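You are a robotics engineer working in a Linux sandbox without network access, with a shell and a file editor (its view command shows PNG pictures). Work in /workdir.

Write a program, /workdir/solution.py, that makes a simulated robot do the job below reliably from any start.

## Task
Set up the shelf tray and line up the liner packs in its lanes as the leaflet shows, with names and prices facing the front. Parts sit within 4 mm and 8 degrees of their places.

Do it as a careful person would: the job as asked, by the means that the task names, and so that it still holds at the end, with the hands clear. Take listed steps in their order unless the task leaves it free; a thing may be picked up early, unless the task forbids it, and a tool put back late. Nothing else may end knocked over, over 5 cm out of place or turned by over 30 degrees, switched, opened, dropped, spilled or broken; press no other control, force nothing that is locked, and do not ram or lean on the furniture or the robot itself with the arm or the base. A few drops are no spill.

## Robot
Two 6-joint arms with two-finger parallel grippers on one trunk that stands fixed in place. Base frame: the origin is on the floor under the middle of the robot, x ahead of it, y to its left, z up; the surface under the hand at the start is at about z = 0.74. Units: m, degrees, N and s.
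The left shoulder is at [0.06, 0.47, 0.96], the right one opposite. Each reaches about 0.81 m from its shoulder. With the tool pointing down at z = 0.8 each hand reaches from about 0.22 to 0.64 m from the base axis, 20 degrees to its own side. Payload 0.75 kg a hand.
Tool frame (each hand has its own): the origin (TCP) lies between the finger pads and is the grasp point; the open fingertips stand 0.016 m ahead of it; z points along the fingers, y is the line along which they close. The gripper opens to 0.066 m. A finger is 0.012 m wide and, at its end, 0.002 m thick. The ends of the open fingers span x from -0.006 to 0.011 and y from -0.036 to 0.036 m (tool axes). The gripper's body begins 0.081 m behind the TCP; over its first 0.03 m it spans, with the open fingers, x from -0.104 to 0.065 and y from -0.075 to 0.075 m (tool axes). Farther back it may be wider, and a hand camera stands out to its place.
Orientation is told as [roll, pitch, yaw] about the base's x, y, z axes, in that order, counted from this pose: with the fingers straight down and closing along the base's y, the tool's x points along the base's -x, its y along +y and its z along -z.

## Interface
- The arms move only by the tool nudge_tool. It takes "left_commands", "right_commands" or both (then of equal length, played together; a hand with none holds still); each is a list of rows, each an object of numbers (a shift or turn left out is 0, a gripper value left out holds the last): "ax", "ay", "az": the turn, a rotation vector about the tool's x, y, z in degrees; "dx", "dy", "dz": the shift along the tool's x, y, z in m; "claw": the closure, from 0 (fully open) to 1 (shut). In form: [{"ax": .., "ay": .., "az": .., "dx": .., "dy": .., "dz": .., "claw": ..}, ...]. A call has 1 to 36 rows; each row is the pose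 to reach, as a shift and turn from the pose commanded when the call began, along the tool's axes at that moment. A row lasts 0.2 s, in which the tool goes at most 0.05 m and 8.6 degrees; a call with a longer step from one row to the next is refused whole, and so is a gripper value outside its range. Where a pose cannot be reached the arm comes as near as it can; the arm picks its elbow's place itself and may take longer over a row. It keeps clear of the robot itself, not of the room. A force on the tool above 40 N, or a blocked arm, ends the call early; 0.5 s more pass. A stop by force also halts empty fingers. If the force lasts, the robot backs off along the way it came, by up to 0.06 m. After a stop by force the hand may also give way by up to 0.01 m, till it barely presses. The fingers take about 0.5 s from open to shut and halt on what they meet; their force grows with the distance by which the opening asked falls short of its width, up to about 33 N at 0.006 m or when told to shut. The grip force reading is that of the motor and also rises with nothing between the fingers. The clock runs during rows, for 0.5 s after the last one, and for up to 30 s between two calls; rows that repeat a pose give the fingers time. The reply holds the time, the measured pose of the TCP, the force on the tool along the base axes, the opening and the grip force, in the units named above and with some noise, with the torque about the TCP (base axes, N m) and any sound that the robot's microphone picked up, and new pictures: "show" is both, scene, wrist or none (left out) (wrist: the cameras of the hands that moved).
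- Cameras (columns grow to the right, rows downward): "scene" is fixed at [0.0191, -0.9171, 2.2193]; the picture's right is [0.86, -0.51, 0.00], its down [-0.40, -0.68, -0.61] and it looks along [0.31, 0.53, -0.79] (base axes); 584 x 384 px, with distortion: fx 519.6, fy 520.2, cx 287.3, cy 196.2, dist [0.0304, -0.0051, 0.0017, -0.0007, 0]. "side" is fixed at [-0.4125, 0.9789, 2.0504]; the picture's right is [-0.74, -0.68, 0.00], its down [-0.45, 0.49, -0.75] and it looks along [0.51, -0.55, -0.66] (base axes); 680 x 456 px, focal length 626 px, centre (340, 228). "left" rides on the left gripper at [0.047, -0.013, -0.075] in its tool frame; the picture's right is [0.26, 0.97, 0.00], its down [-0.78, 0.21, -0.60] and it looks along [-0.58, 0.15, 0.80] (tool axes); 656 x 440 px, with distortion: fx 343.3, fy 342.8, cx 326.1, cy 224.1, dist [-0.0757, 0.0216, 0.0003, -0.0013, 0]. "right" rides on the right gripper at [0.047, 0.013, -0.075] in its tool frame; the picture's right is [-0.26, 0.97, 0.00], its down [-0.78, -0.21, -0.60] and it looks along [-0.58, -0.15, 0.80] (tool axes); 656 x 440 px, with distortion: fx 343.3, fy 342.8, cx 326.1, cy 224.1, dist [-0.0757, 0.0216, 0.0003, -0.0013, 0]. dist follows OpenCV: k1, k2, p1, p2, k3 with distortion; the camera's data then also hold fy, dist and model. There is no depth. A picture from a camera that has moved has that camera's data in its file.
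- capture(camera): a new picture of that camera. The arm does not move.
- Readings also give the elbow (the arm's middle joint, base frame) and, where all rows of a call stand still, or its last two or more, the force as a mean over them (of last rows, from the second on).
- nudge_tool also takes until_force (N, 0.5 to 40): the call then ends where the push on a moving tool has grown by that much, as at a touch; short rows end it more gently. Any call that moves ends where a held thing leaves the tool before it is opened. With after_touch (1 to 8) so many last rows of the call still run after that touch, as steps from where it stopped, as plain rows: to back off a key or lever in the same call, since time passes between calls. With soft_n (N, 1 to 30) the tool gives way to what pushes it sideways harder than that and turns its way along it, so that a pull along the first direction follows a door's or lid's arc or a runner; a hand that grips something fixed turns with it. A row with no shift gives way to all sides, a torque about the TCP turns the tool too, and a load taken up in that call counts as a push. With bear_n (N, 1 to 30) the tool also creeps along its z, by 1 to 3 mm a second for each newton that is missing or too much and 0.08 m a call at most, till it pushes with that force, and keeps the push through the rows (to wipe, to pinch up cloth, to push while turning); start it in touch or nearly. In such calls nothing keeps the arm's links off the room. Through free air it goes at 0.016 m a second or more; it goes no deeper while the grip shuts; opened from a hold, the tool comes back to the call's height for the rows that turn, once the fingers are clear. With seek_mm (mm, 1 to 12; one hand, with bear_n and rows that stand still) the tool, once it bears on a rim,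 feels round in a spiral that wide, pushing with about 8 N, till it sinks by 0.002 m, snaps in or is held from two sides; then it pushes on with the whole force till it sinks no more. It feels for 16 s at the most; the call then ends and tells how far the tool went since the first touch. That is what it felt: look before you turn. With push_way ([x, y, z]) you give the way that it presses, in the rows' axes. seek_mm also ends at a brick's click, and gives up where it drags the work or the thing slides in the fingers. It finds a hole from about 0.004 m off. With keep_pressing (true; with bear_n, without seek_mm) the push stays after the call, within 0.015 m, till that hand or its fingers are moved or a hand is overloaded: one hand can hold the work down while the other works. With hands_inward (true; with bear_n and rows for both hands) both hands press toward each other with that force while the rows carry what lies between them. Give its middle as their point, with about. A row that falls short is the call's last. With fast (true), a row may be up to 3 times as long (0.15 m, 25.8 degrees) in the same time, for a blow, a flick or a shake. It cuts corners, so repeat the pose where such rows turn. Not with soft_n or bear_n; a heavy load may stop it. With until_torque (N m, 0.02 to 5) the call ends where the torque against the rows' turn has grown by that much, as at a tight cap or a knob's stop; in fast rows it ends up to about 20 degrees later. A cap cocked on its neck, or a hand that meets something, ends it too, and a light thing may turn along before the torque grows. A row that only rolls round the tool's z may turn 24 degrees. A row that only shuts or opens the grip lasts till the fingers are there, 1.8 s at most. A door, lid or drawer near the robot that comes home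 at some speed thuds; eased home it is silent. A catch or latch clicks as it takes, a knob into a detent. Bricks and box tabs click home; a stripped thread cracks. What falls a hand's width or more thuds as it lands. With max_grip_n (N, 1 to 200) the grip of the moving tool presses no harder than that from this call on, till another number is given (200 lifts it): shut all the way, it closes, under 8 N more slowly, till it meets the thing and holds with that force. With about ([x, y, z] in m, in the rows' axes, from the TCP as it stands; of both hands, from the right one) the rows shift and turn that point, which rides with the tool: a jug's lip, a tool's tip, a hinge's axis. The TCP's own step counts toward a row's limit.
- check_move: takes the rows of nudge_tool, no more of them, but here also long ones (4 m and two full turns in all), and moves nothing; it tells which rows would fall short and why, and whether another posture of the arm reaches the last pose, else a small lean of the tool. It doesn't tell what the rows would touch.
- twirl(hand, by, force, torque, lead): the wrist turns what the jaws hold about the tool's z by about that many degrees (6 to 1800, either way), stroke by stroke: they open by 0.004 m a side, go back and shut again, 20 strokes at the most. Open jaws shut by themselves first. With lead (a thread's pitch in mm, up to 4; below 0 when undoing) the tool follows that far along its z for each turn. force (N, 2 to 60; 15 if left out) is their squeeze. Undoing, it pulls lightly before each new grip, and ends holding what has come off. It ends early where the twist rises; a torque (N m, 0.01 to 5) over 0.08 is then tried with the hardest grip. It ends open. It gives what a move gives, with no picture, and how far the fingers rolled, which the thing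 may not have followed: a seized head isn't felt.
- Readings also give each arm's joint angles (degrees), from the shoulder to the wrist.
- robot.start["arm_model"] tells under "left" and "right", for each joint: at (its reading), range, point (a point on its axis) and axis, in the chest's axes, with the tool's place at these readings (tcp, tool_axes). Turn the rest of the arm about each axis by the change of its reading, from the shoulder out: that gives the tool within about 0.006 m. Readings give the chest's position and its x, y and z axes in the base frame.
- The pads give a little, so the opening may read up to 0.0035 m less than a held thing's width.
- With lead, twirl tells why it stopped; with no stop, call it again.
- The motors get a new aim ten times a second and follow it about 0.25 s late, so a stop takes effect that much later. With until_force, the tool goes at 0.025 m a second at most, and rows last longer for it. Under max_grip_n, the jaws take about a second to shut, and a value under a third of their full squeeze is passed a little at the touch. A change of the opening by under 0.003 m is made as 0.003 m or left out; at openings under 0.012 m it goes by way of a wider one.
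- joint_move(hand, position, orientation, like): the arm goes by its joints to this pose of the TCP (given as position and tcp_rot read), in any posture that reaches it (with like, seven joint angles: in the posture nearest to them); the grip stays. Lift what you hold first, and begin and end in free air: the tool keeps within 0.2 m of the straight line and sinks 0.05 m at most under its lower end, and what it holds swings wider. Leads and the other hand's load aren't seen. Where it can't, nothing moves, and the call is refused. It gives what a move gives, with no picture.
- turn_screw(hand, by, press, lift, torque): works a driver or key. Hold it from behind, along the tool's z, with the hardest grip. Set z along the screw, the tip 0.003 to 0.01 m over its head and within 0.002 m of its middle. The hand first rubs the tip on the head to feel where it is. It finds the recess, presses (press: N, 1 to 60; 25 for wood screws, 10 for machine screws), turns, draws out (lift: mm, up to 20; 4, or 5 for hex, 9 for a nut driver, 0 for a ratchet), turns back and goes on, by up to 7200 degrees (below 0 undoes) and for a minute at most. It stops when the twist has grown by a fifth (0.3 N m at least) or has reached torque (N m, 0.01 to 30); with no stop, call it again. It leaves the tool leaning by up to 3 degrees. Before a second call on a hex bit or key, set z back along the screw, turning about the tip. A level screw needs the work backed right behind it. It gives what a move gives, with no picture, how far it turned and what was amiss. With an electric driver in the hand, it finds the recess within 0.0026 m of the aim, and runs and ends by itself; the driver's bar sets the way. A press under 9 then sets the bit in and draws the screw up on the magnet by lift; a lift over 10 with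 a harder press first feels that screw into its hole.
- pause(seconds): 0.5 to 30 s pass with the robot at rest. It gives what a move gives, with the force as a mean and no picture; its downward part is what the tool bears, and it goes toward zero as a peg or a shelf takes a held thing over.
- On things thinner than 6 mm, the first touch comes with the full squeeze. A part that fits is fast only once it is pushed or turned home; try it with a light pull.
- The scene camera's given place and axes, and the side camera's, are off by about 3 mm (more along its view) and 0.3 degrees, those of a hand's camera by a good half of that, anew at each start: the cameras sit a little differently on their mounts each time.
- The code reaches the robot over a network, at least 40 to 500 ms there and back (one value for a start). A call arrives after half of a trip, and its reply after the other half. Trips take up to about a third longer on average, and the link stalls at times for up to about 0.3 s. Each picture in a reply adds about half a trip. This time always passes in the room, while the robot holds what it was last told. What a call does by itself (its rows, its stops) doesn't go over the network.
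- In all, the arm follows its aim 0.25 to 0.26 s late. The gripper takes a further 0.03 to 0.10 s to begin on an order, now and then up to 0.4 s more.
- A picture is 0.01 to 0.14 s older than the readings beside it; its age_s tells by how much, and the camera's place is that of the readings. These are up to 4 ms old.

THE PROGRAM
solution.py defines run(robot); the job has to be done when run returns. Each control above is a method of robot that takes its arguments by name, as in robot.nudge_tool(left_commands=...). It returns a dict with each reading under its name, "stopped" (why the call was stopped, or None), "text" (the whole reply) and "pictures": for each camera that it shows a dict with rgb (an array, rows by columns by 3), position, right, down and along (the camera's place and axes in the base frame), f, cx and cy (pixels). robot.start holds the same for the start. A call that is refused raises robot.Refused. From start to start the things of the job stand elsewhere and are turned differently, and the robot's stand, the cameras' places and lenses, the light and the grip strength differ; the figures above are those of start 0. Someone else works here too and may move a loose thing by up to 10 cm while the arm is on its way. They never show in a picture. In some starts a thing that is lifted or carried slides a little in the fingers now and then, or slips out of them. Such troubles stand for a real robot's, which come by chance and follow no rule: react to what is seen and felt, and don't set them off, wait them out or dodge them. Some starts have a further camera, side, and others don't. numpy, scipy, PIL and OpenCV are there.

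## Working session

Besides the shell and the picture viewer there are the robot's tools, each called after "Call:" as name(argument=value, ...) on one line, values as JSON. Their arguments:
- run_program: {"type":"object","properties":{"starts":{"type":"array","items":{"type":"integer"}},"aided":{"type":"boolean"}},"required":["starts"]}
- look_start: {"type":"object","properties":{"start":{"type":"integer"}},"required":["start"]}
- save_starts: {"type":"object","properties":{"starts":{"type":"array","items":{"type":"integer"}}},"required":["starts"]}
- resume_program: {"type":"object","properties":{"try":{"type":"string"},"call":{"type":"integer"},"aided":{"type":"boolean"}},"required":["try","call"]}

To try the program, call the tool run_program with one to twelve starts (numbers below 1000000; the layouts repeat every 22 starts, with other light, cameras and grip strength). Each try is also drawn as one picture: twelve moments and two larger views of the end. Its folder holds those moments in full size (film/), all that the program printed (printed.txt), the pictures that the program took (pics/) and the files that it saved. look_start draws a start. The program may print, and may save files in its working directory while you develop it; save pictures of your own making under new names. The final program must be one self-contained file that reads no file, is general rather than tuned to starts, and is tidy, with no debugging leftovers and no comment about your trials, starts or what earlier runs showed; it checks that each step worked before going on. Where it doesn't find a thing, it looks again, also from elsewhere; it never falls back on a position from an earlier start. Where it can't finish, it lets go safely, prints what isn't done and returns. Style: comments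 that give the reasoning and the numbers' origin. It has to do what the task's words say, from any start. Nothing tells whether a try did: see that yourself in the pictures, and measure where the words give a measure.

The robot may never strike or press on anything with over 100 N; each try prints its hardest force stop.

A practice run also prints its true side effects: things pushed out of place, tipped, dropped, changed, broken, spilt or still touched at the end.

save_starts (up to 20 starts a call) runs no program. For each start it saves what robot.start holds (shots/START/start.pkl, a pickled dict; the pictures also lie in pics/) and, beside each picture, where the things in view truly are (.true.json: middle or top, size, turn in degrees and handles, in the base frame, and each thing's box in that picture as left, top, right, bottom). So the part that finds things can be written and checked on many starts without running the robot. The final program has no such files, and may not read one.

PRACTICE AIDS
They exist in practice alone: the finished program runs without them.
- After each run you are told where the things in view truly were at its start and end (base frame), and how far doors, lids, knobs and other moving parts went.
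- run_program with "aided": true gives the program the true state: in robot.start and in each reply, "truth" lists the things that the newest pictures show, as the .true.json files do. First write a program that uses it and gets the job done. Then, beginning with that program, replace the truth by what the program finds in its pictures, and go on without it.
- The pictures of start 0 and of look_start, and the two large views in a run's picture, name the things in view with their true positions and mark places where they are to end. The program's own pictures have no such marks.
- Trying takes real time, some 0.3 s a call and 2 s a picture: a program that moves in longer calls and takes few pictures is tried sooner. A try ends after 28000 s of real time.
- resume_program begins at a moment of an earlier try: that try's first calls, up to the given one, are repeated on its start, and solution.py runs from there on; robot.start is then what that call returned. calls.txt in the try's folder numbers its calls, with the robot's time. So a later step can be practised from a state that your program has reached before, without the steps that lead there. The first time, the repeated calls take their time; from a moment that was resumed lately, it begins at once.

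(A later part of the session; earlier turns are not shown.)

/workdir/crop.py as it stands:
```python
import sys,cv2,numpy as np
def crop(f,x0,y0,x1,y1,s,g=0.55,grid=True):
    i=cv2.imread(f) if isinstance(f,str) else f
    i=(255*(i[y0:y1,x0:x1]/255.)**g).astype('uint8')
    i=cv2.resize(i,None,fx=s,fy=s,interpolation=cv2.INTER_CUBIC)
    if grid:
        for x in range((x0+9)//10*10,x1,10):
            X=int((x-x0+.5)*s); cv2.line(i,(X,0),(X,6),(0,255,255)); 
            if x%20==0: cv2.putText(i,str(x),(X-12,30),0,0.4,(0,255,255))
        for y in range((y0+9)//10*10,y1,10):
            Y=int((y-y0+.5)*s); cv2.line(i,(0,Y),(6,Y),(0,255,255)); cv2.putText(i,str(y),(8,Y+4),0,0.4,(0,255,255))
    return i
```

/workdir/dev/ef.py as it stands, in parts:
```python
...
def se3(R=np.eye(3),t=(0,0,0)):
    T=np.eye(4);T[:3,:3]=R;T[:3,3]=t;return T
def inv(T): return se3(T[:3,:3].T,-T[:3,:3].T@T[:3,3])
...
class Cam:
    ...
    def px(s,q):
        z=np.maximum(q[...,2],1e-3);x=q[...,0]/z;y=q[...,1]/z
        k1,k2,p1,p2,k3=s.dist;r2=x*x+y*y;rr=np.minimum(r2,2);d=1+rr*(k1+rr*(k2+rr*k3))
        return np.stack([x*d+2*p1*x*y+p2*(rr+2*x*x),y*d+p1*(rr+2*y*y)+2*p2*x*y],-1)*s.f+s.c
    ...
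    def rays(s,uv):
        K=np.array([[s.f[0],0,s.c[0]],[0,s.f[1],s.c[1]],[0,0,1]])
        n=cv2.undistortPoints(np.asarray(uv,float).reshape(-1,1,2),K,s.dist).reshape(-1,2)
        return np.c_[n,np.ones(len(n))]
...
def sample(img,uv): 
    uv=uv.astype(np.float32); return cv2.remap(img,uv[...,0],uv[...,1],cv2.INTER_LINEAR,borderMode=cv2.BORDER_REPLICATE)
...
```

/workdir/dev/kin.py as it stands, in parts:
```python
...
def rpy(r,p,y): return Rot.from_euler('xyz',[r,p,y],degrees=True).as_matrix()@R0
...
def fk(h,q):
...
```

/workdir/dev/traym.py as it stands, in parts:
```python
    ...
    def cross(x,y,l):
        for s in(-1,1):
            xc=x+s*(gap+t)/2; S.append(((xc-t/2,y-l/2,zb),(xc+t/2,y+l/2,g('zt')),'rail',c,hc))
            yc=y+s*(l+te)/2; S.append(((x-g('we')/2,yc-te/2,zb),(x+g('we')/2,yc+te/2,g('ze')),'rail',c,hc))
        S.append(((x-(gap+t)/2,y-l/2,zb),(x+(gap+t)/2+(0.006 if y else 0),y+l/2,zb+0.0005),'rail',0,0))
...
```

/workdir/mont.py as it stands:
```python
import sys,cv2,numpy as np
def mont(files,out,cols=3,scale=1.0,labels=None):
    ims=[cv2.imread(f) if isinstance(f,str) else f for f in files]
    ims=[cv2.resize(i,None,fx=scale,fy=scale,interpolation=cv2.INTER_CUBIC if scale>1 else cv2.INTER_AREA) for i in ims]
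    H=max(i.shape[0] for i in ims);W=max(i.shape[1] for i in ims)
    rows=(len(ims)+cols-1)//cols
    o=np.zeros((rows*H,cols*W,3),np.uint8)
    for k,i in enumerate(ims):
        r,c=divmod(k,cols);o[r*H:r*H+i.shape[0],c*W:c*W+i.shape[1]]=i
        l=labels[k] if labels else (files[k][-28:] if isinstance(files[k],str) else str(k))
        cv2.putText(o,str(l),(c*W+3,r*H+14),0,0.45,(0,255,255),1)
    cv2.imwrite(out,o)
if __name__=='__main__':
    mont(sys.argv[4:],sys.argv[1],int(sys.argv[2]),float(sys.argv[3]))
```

Call:
run_program(starts=[0,5], aided=true)

```text
start 0: the program ran to its end; ended at 276 s after 84 calls; force stops 0; side effects: none; picture: runs/007_start0/film.png
truly, at the start (base frame, m): lane divider middle [0.588, -0.11, 0.769], turned -90.0 degrees; lane divider middle [0.588, -0.16, 0.769], turned -90.0 degrees; lane divider middle [0.588, -0.21, 0.769], turned -90.0 degrees; tall back plate middle [0.588, -0.263, 0.783], turned 0.0 degrees; low front fence middle [0.588, -0.32, 0.767], turned 0.0 degrees; plain liner pack middle [0.641, 0.423, 0.778], turned -109.0 degrees; plain liner pack middle [0.658, 0.215, 0.778], turned -86.0 degrees; plain liner pack middle [0.553, 0.32, 0.778], turned -90.0 degrees; plain liner pack middle [0.434, 0.328, 0.778], turned 33.0 degrees; price ticket middle [0.418, -0.26, 0.766], turned -90.0 degrees; rose liner pack middle [0.658, 0.32, 0.778], turned -96.0 degrees; rose liner pack middle [0.553, 0.425, 0.778], turned -92.0 degrees; rose liner pack middle [0.553, 0.215, 0.778], turned -91.0 degrees; rose liner pack middle [0.448, 0.215, 0.778], turned -96.0 degrees; price ticket middle [0.418, -0.15, 0.766], turned -90.0 degrees; shelf tray middle [0.55, 0.05, 0.757], turned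 -90.0 degrees
truly, at the end (base frame, m): lane divider middle [0.588, -0.11, 0.769], turned -90.0 degrees; lane divider middle [0.588, -0.16, 0.769], turned -90.0 degrees; lane divider middle [0.588, -0.21, 0.769], turned -90.0 degrees; tall back plate middle [0.588, -0.263, 0.783], turned 0.0 degrees; low front fence middle [0.588, -0.32, 0.767], turned 0.0 degrees; plain liner pack middle [0.641, 0.423, 0.778], turned -109.0 degrees; plain liner pack middle [0.658, 0.215, 0.778], turned -86.0 degrees; plain liner pack middle [0.553, 0.32, 0.778], turned -90.0 degrees; plain liner pack middle [0.434, 0.328, 0.778], turned 33.0 degrees; price ticket middle [0.418, -0.26, 0.766], turned -90.0 degrees; rose liner pack middle [0.658, 0.32, 0.778], turned -96.0 degrees; rose liner pack middle [0.553, 0.425, 0.778], turned -92.0 degrees; rose liner pack middle [0.553, 0.215, 0.778], turned -91.0 degrees; rose liner pack middle [0.448, 0.215, 0.778], turned -96.0 degrees; price ticket middle [0.418, -0.15, 0.766], turned -90.0 degrees; shelf tray middle [0.55, 0.05, 0.757], turned -90.0 degrees
 err [0.6 1.2 1.3] [ 0.1  0.2 -0. ] dq [-0.02  0.21 -0.63  0.17  0.49  0.07] F [2.3, 3.1, 5.3]
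 err [-0.3 -0.4  0.3] [0.2 0.1 0.1] dq [ 0.08  0.18 -0.38 -0.08  0.42  0.2 ] F [6.1, -5.3, 6.3]
 err [ 0.1  0.7 -1.6] [ 0.2  0.1 -0.1] dq [-0.02  0.15  0.03 -0.11  0.01 -0.1 ] F [11.5, -11.6, -3.5]
 err [ 2.7  3.9 -1. ] [0.2 0.  1.9] dq [-0.45  0.    0.19 -0.14 -0.05  1.48] F [11.2, -8.2, -4.1]
 err [ 1.2 -1.8  0.8] [-0.2 -0.1  0.1] dq [ 0.03  0.29 -0.68  0.05  0.18  0.12] F [-9.7, 11.1, 0.2]
 err [-1.  -0.6 -1.6] [0.  0.2 0. ] dq [ 0.07  0.13  0.07  0.14 -0.06  0.04] F [8.1, -7.3, -5.3]

start 5: the program ran to its end; ended at 270 s after 84 calls; force stops 0; side effects: none; picture: runs/007_start5/film.png
truly, at the start (base frame, m): lane divider middle [0.588, -0.11, 0.769], turned -90.0 degrees; lane divider middle [0.588, -0.16, 0.769], turned -90.0 degrees; lane divider middle [0.588, -0.21, 0.769], turned -90.0 degrees; tall back plate middle [0.588, -0.264, 0.783], turned 0.0 degrees; low front fence middle [0.588, -0.32, 0.767], turned 0.0 degrees; plain liner pack middle [0.658, 0.425, 0.778], turned -86.0 degrees; plain liner pack middle [0.64, 0.22, 0.778], turned 49.0 degrees; plain liner pack middle [0.553, 0.329, 0.778], turned -44.0 degrees; plain liner pack middle [0.448, 0.32, 0.778], turned -93.0 degrees; price ticket middle [0.418, -0.26, 0.766], turned -90.0 degrees; rose liner pack middle [0.675, 0.312, 0.778], turned -169.0 degrees; rose liner pack middle [0.553, 0.425, 0.778], turned -92.0 degrees; rose liner pack middle [0.553, 0.215, 0.778], turned -91.0 degrees; rose liner pack middle [0.448, 0.215, 0.778], turned -96.0 degrees; price ticket middle [0.418, -0.15, 0.766], turned -90.0 degrees; security tag middle [0.248, -0.64, 0.75], turned -110.0 degrees
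truly, at the end (base frame, m): lane divider middle [0.588, -0.11, 0.769], turned -90.0 degrees; lane divider middle [0.588, -0.16, 0.769], turned -90.0 degrees; lane divider middle [0.588, -0.21, 0.769], turned -90.0 degrees; tall back plate middle [0.588, -0.264, 0.783], turned 0.0 degrees; low front fence middle [0.588, -0.32, 0.767], turned 0.0 degrees; plain liner pack middle [0.658, 0.425, 0.778], turned -86.0 degrees; plain liner pack middle [0.64, 0.22, 0.778], turned 49.0 degrees; plain liner pack middle [0.553, 0.329, 0.778], turned -44.0 degrees; plain liner pack middle [0.448, 0.32, 0.778], turned -93.0 degrees; price ticket middle [0.418, -0.26, 0.766], turned -90.0 degrees; rose liner pack middle [0.675, 0.312, 0.778], turned -169.0 degrees; rose liner pack middle [0.553, 0.425, 0.778], turned -92.0 degrees; rose liner pack middle [0.553, 0.215, 0.778], turned -91.0 degrees; rose liner pack middle [0.448, 0.215, 0.778], turned -96.0 degrees; price ticket middle [0.418, -0.15, 0.766], turned -90.0 degrees; shelf tray middle [0.55, 0.05, 0.757], turned -90.0 degrees
 err [-2.   0.4 -0.3] [-0.2  0.1  0.1] dq [ 0.21 -0.07  0.15 -0.12  0.1   0.15] F [-1.0, 1.8, 4.6]
 err [0.1 0.1 2.1] [0.2 0.  0. ] dq [ 0.04  0.01 -0.42 -0.15  0.55  0.07] F [3.6, -3.1, 5.8]
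 err [-2.   1.  -4.8] [ 0.6  0.1 -0.2] dq [ 0.19  0.16  0.65 -0.32 -0.32  0.06] F [2.6, -3.0, 4.2]
 err [5.4 7.  1.5] [0.1 0.  3.2] dq [-0.91 -0.22  0.11 -0.07  0.18  2.3 ] F [1.2, 3.5, -9.7]
 err [ 0.1 -2.1 -1.1] [-0.5 -0.1  0. ] dq [ 0.05  0.02  0.18  0.3  -0.68 -0.02] F [7.9, -7.3, 4.3]
 err [ 1.   1.2 -0.4] [ 0.1 -0.  -0.3] dq [-0.14  0.05 -0.02 -0.07  0.04 -0.42] F [-9.9, 8.7, -1.1]
```

```bash
cd /workdir; ls runs/007_start0/pics/*.png | tail -14; f=$(ls runs/007_start0/pics/*_right.png | tail -7); python3 - $f <<'E'
import sys,cv2,numpy as np
from mont import mont
ims=[(255*(cv2.imread(f)/255.)**0.5).astype('uint8')[::-1,::-1] for f in sys.argv[1:]]
mont(ims[:1]+ims[2:],'v/m.png',2,1,[f[-14:] for f in sys.argv[1:2]+sys.argv[3:]])
E
```

```text
runs/007_start0/pics/087_right.png
runs/007_start0/pics/088_right.png
runs/007_start0/pics/095_right.png
runs/007_start0/pics/097_right.png
runs/007_start0/pics/099_right.png
runs/007_start0/pics/102_right.png
runs/007_start0/pics/104_right.png
runs/007_start0/pics/106_right.png
runs/007_start0/pics/109_right.png
runs/007_start0/pics/110_left.png
runs/007_start0/pics/111_left.png
runs/007_start0/pics/112_left.png
runs/007_start0/pics/113_left.png
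runs/007_start0/pics/114_left.png
```

View /workdir/v/m.png

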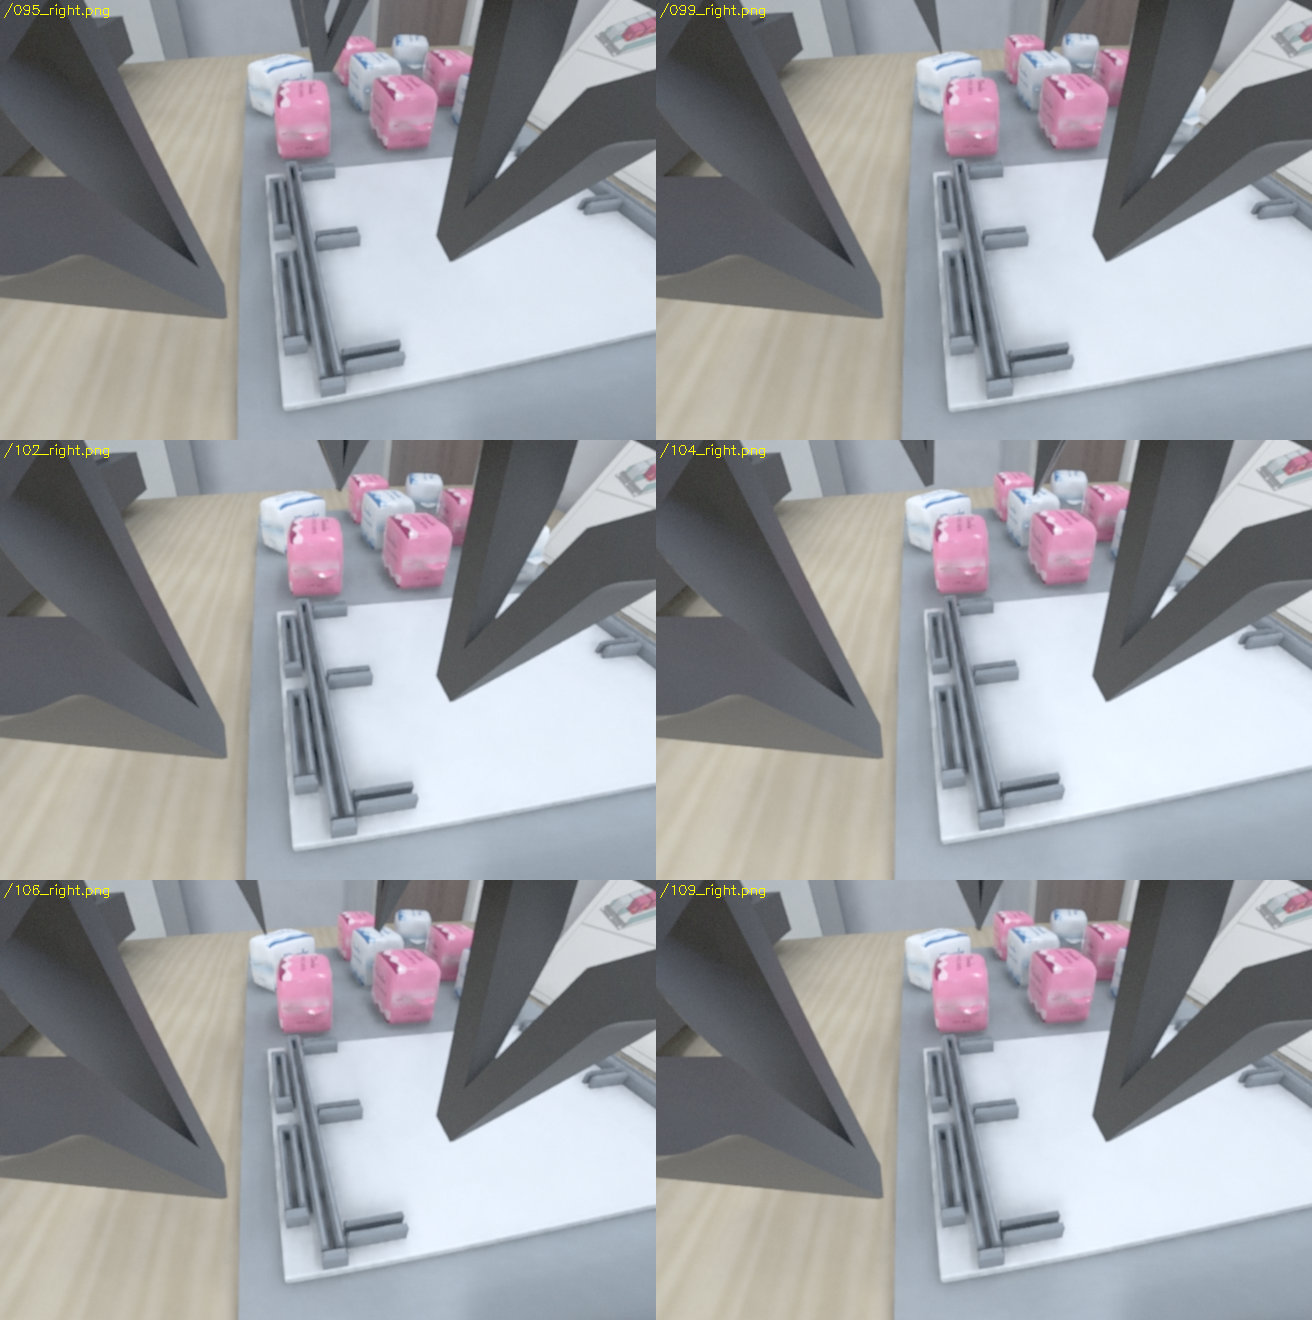

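```bash
cd /workdir; python3 - <<'E'
import sys,cv2,numpy as np,pickle
from mont import mont
from crop import crop
L=pickle.load(open('runs/007_start0/log.pkl','rb'))
ims=[];lab=[]
for t,h,qc,r in L:
    if t=='own': ims.append(crop(r['pictures']['left']['rgb'][...,::-1],0,80,656,440,1,g=0.4));lab.append(r['left_finger_gap'])
mont(ims,'v/m.png',2,1,lab)
E
```

```text
(no output)
```

View /workdir/v/m.png

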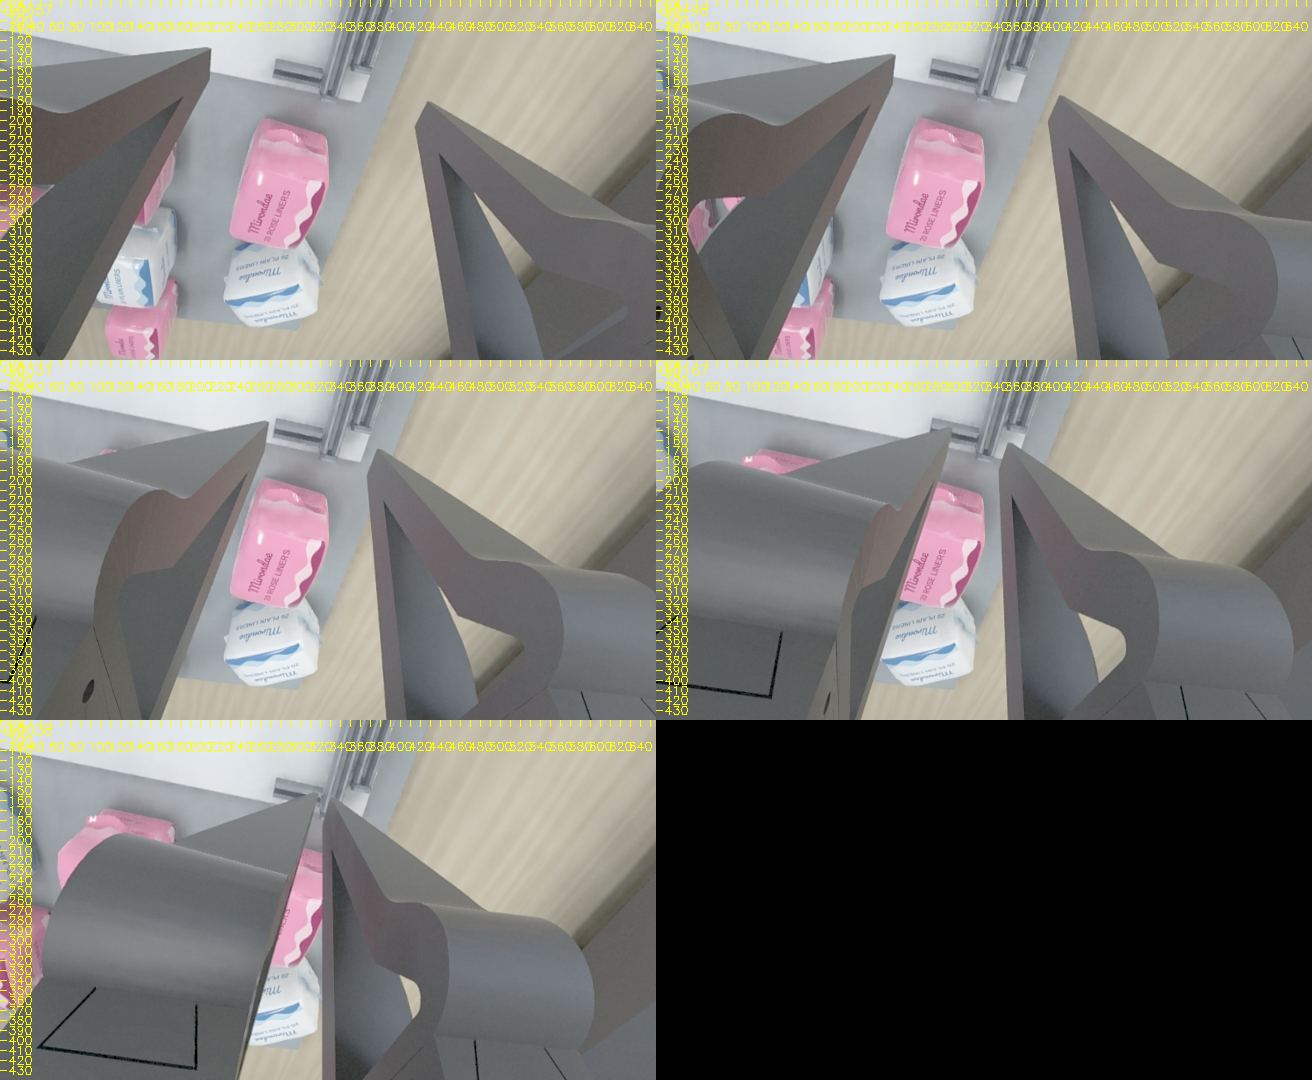

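```bash
cd /workdir; cat > dev/t8.py <<'E'
import sys; sys.path[:0]=['dev','.']
from kin import *
from ef import *
import pickle
np.set_printoptions(precision=1,suppress=True,linewidth=200)
L=pickle.load(open('runs/007_start0/log.pkl','rb'))
O=[r for t,h,qc,r in L if t=='own']
r=O[0];cam=Cam(r['pictures']['left']);M=inv(se3(rpy(*r['left_tcp_rot']),r['left_position']))@cam.T
print(np.round(M,4).tolist());G=[x['left_finger_gap'] for x in O];print(G)
def ray(uv,k,s): return M[:3,3]-[0,s*G[k]/2,0],M[:3,:3]@cam.rays([uv])[0]
def tri(obs,s):
    A=0;b=0
    for k,uv in obs:
        o,d=ray(uv,k,s);d/=np.linalg.norm(d);Q=np.eye(3)-np.outer(d,d);A=A+Q;b=b+Q@o
    return np.linalg.solve(A,b)*1000
def ony(uv,k,s):
    o,d=ray(uv,k,s);return (o-d*o[1]/d[1])*1000
print('A-',tri([(0,(210,128)),(1,(237,134)),(2,(266,141)),(3,(294,148)),(4,(314,154))],-1))
print('A+',tri([(0,(428,181)),(1,(404,176)),(2,(377,168)),(3,(354,162)),(4,(332,159))],1))
print('B+',tri([(0,(415,207)),(1,(392,201)),(2,(367,195)),(3,(343,190)),(4,(323,186))],1),ony((415,207),0,1),ony((210,159),0,-1))
print('S-',tri([(0,(65,192)),(1,(123,205)),(2,(185,219)),(3,(246,231))],-1))
print('S+',tri([(0,(565,296)),(1,(523,288)),(2,(478,278)),(3,(433,270))],1))
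print('inner + face',[ony(p,1,1) for p in[(404,176),(523,288),(575,291),(610,320),(622,370),(610,430),(392,201),(420,440)]])
print('inner - face',[ony(p,0,-1) for p in[(210,128),(65,192),(210,159),(65,440)]])
def plane(a,b,k,s):
    o,d1=ray(a,k,s);o,d2=ray(b,k,s);n=np.cross(d1,d2);return n,n@o
for s,l1,l2 in[(-1,((210,128),(0,147),0),((314,154),(175,208),4)),(1,((428,181),(656,298),0),((332,159),(485,273),4))]:
    (n1,d1),(n2,d2)=plane(*l1,s),plane(*l2,s)
    print(s,[np.linalg.solve(np.array([n1,n2,[0,0,1]]),[d1,d2,z])*1000 for z in(0.016,0,-0.02,-0.04)])
print('cyl end',tri([(3,(637,380)),(4,(594,365))],1))
E
python3 dev/t8.py
```

```text
[[0.2566, -0.776, -0.5762, 0.0453], [0.9665, 0.2051, 0.1541, -0.014], [-0.0014, -0.5964, 0.8027, -0.0755], [0.0, 0.0, 0.0, 1.0]]
[0.0657, 0.0498, 0.0331, 0.0167, 0.0038]
A- [ 2.2 -4.  18.8]
A+ [ 2.5 -2.5 17.8]
B+ [-7.  -2.9 17.2] [-10.3   0.   22.9] [0.2 0.  4.9]
S- [ 14.2  -9.  -37.6]
S+ [ 14.5   2.4 -38.5]
inner + face [array([-0.5,  0. , 24.1]), array([ 16.1,   0. , -40.5]), array([ 22.7,   0. , -47. ]), array([ 24. ,   0. , -52.5]), array([ 21.6,   0. , -57.3]), array([ 16.4,   0. , -61.2]), array([-11.1,   0. ,  24.8]), array([-24.5,   0. , -46.9])]
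inner - face [array([9.7, 0. , 2.6]), array([ 24.2,   0. , -49.6]), array([0.2, 0. , 4.9]), array([ -5.2,   0. , -59.7])]
-1 [array([ 3.2, -4.3, 16. ]), array([  7.2, -10.1,   0. ]), array([ 12.2, -17.3, -20. ]), array([ 17.2, -24.6, -40. ])]
1 [array([ 3.8, -4.6, 16. ]), array([ 8.8, -1.4,  0. ]), array([ 15. ,   2.5, -20. ]), array([ 21.3,   6.5, -40. ])]
cyl end [ 20.   21.  -56.5]
```

```bash
cd /workdir; cat > dev/t9.py <<'E'
import sys; sys.path[:0]=['dev','.']
from kin import *
from ef import *
from mont import mont
from crop import crop
import pickle
np.set_printoptions(precision=1,suppress=True,linewidth=200)
ims=[]
for i in range(20):
    r=pickle.load(open(f'shots/{i}/start.pkl','rb'));o=[]
    for h in('left','right'):
        cam=Cam(r['pictures'][h]);M=inv(se3(rpy(*r[h+'_tcp_rot']),r[h+'_position']))@cam.T
        o+=[M[:3,3]*1000,Rot.from_matrix(M[:3,:3]).as_rotvec(degrees=True)]
    print(i,*o)
    if i<10:
        im=r['pictures']['left']['rgb'][...,::-1]
        ims+=[crop(im,170,100,240,180,3),crop(im,395,150,465,230,3)]
mont(ims,'v/m.png',6,1)
E
python3 dev/t9.py
```

```text
0 [ 46.  -10.6 -75.5] [-31.2 -24.   72.4] [ 47.3  11.7 -75.1] [-25.7 -33.4 100.8]
1 [ 48.6 -13.9 -75.6] [-31.1 -24.   72.3] [ 46.8  12.9 -75.1] [-25.7 -33.4 100.7]
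2 [ 49.  -13.  -75.6] [-31.1 -23.9  72.4] [ 46.3  12.8 -74.8] [-25.6 -33.3 100.7]
3 [ 49.2 -12.8 -75.9] [-31.1 -23.9  72.4] [ 46.7  12.7 -75. ] [-25.6 -33.4 100.8]
4 [ 47.7 -10.9 -75.5] [-31.1 -24.   72.5] [ 46.9  12.3 -75. ] [-25.6 -33.4 100.8]
5 [ 47.1 -14.  -75.1] [-31.2 -23.9  72.3] [ 47.5  12.8 -75.1] [-25.8 -33.3 100.8]
6 [ 45.2 -11.1 -75.6] [-31.2 -24.   72.5] [ 47.6  12.1 -75.1] [-25.7 -33.3 100.8]
7 [ 48.2 -14.2 -75.5] [-31.1 -24.   72.5] [ 47.1  13.1 -74.9] [-25.6 -33.4 100.8]
8 [ 47.2 -13.6 -75.8] [-31.2 -24.1  72.4] [ 47.3  12.8 -75. ] [-25.9 -33.4 100.7]
9 [ 46.9 -10.7 -75.4] [-31.3 -23.9  72.4] [ 46.8  11.8 -75.1] [-25.8 -33.3 100.8]
10 [ 48.2 -10.6 -75.4] [-31.2 -24.   72.5] [ 46.6  12.4 -75. ] [-25.7 -33.4 100.9]
11 [ 46.9 -14.9 -75.5] [-31.1 -24.2  72.5] [ 47.4  12.9 -74.8] [-25.7 -33.5 100.9]
12 [ 49.2 -11.7 -75.5] [-31.1 -24.   72.5] [ 46.2  12.7 -74.9] [-25.6 -33.5 100.8]
13 [ 45.6 -12.5 -75.3] [-31.1 -24.   72.4] [ 47.8  12.3 -75.1] [-25.7 -33.4 100.8]
14 [ 48.5 -12.8 -75.6] [-31.2 -24.   72.5] [ 46.7  12.8 -74.9] [-25.7 -33.4 100.8]
15 [ 46.5 -14.5 -75.5] [-31.2 -24.1  72.4] [ 47.4  12.8 -74.8] [-25.8 -33.5 100.8]
16 [ 47.7 -10.3 -75.7] [-31.1 -24.   72.5] [ 46.6  12.1 -74.9] [-25.6 -33.4 100.9]
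17 [ 47.6 -11.3 -75.3] [-31.1 -24.1  72.5] [ 46.7  12.2 -75. ] [-25.6 -33.4 100.8]
18 [ 46.9 -14.  -75.5] [-31.1 -24.   72.5] [ 47.2  12.8 -75.2] [-25.6 -33.3 100.8]
19 [ 45.9 -14.  -75.2] [-31.1 -24.1  72.4] [ 47.4  12.6 -75.1] [-25.7 -33.4 100.7]
```

View /workdir/v/m.png

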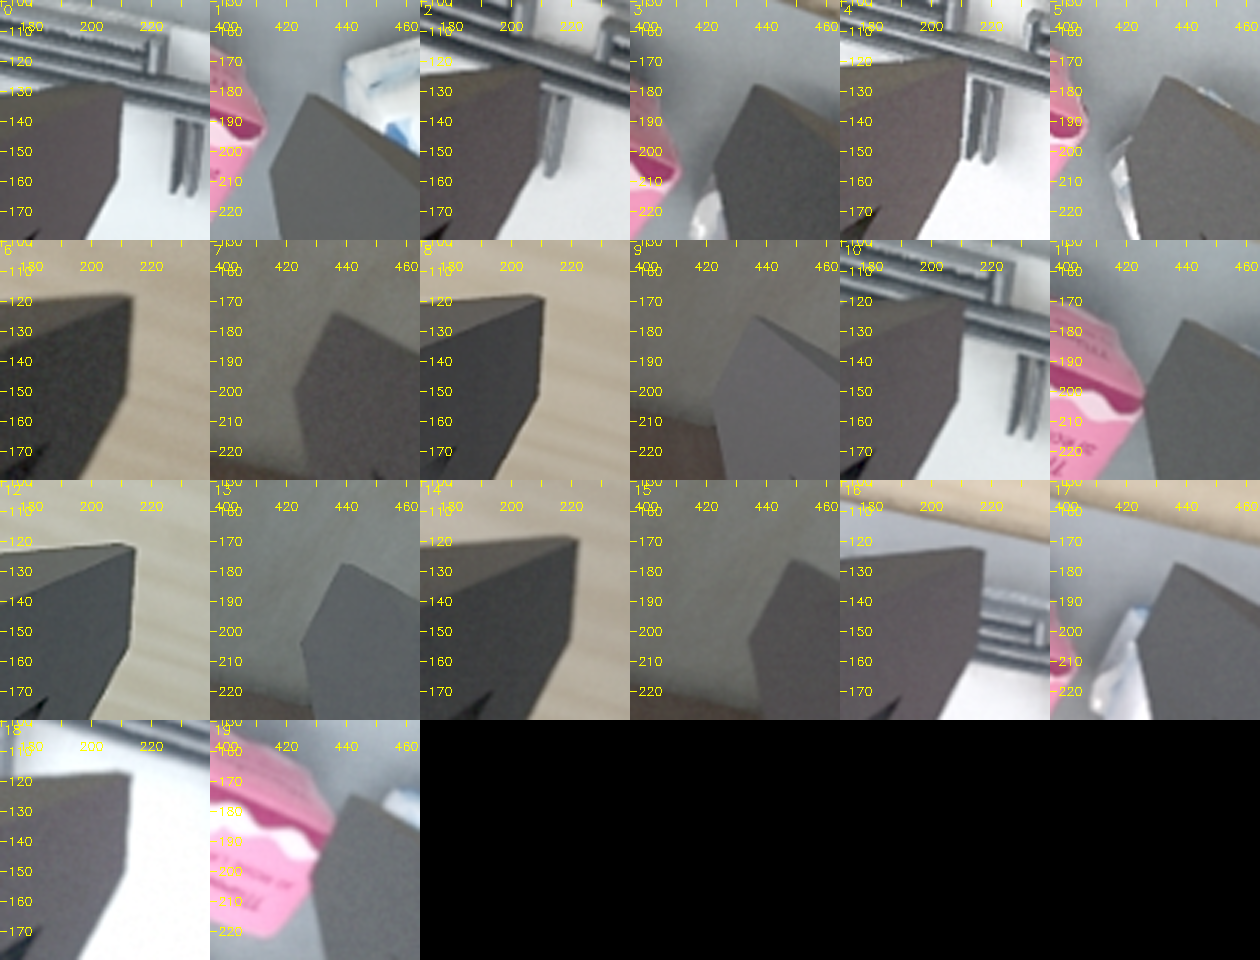

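```bash
cd /workdir; cat > dev/t10.py <<'E'
import sys; sys.path[:0]=['dev','.']
from kin import *
from ef import *
import pickle
np.set_printoptions(precision=2,suppress=True,linewidth=200)
for f in('007_start0','007_start5'):
  L=pickle.load(open(f'runs/{f}/log.pkl','rb'))
  for H in('left','right'):
    A=[];b=[];A2=[];b2=[]
    for t,h,qc,r in L:
        if h==H and h in r.get('pictures',{}):
            R=rpy(*r[h+'_tcp_rot']);A.append(np.c_[R,np.eye(3)]);b.append(np.array(r['pictures'][h]['position'])-r[h+'_position'])
            p,R=fk(h,r[h+'_joint angles']);b2.append(p-r[h+'_position'])
    A=np.concatenate(A);b=np.concatenate(b);x=np.linalg.lstsq(A,b,rcond=None)[0];print(f,H,x*1000,np.std(A@x-b)*1000,'fk-read',np.mean(b2,0)*1000,np.std(b2,0)*1000)
E
python3 dev/t10.py
```

```text
007_start0 left [ 47.18 -12.44 -75.42   1.32   1.77   0.11] 0.1542330463990486 fk-read [ 0.26 -0.2  -0.21] [0.2  0.27 0.34]
007_start0 right [ 47.22  12.46 -75.5   -0.04  -0.57  -0.55] 0.14995935936403493 fk-read [ 0.24  0.22 -0.21] [0.21 0.3  0.34]
007_start5 left [ 47.12 -12.42 -75.45  -0.3   -1.45   0.02] 0.1483605385404081 fk-read [ 0.23 -0.24 -0.2 ] [0.27 0.19 0.34]
007_start5 right [ 47.22  12.5  -75.36  -0.02   0.38  -0.21] 0.1436239870713679 fk-read [ 0.15  0.3  -0.16] [0.24 0.27 0.36]
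```

```bash
cd /workdir; cat > dev/t11.py <<'E'
import sys; sys.path[:0]=['dev','.']
from kin import *
from ef import *
from mont import mont
import pickle
np.set_printoptions(precision=3,suppress=True,linewidth=200)
ims=[]
for h,cs in(('left',[(210,138),(425,195)]),('right',[(215,185),(432,132)])):
  acc=[]
  for i in range(12):
    r=pickle.load(open(f'shots/{i}/start.pkl','rb'));cam=Cam(r['pictures'][h])
    if h=='left':print(i,cam.f,cam.c,cam.dist,r[h+'_finger_gap'])
    o=[]
    for cx,cy in cs:
        u,v=np.meshgrid(np.arange(-25,25,.25)+cx,np.arange(-30,30,.25)+cy)
        uv=cam.px(np.stack([(u-326)/343,(v-224)/343,np.ones_like(u)],-1))
        im=(255*(sample(cam.rgb,uv)[...,::-1]/255.)**.5).astype('uint8');im[::40,::4]=(0,0,255);im[::4,::40]=(0,0,255);o.append(im)
    if i<9: ims+=o
mont(ims,'v/m.png',6,1)
E
python3 dev/t11.py
```

```text
0 [343.3 342.8] [326.1 224.1] [-0.076  0.022  0.    -0.001  0.   ] 0.0661
1 [343.3 342.8] [326.1 224.1] [-0.076  0.022  0.    -0.001  0.   ] 0.0661
2 [343.3 342.8] [326.1 224.1] [-0.076  0.022  0.    -0.001  0.   ] 0.066
3 [343.3 342.8] [326.1 224.1] [-0.076  0.022  0.    -0.001  0.   ] 0.066
4 [343.3 342.8] [326.1 224.1] [-0.076  0.022  0.    -0.001  0.   ] 0.0661
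5 [343.3 342.8] [326.1 224.1] [-0.076  0.022  0.    -0.001  0.   ] 0.0659
6 [343.3 342.8] [326.1 224.1] [-0.076  0.022  0.    -0.001  0.   ] 0.066
7 [343.3 342.8] [326.1 224.1] [-0.076  0.022  0.    -0.001  0.   ] 0.066
8 [343.3 342.8] [326.1 224.1] [-0.076  0.022  0.    -0.001  0.   ] 0.0661
9 [343.3 342.8] [326.1 224.1] [-0.076  0.022  0.    -0.001  0.   ] 0.066
10 [343.3 342.8] [326.1 224.1] [-0.076  0.022  0.    -0.001  0.   ] 0.066
11 [343.3 342.8] [326.1 224.1] [-0.076  0.022  0.    -0.001  0.   ] 0.066
```

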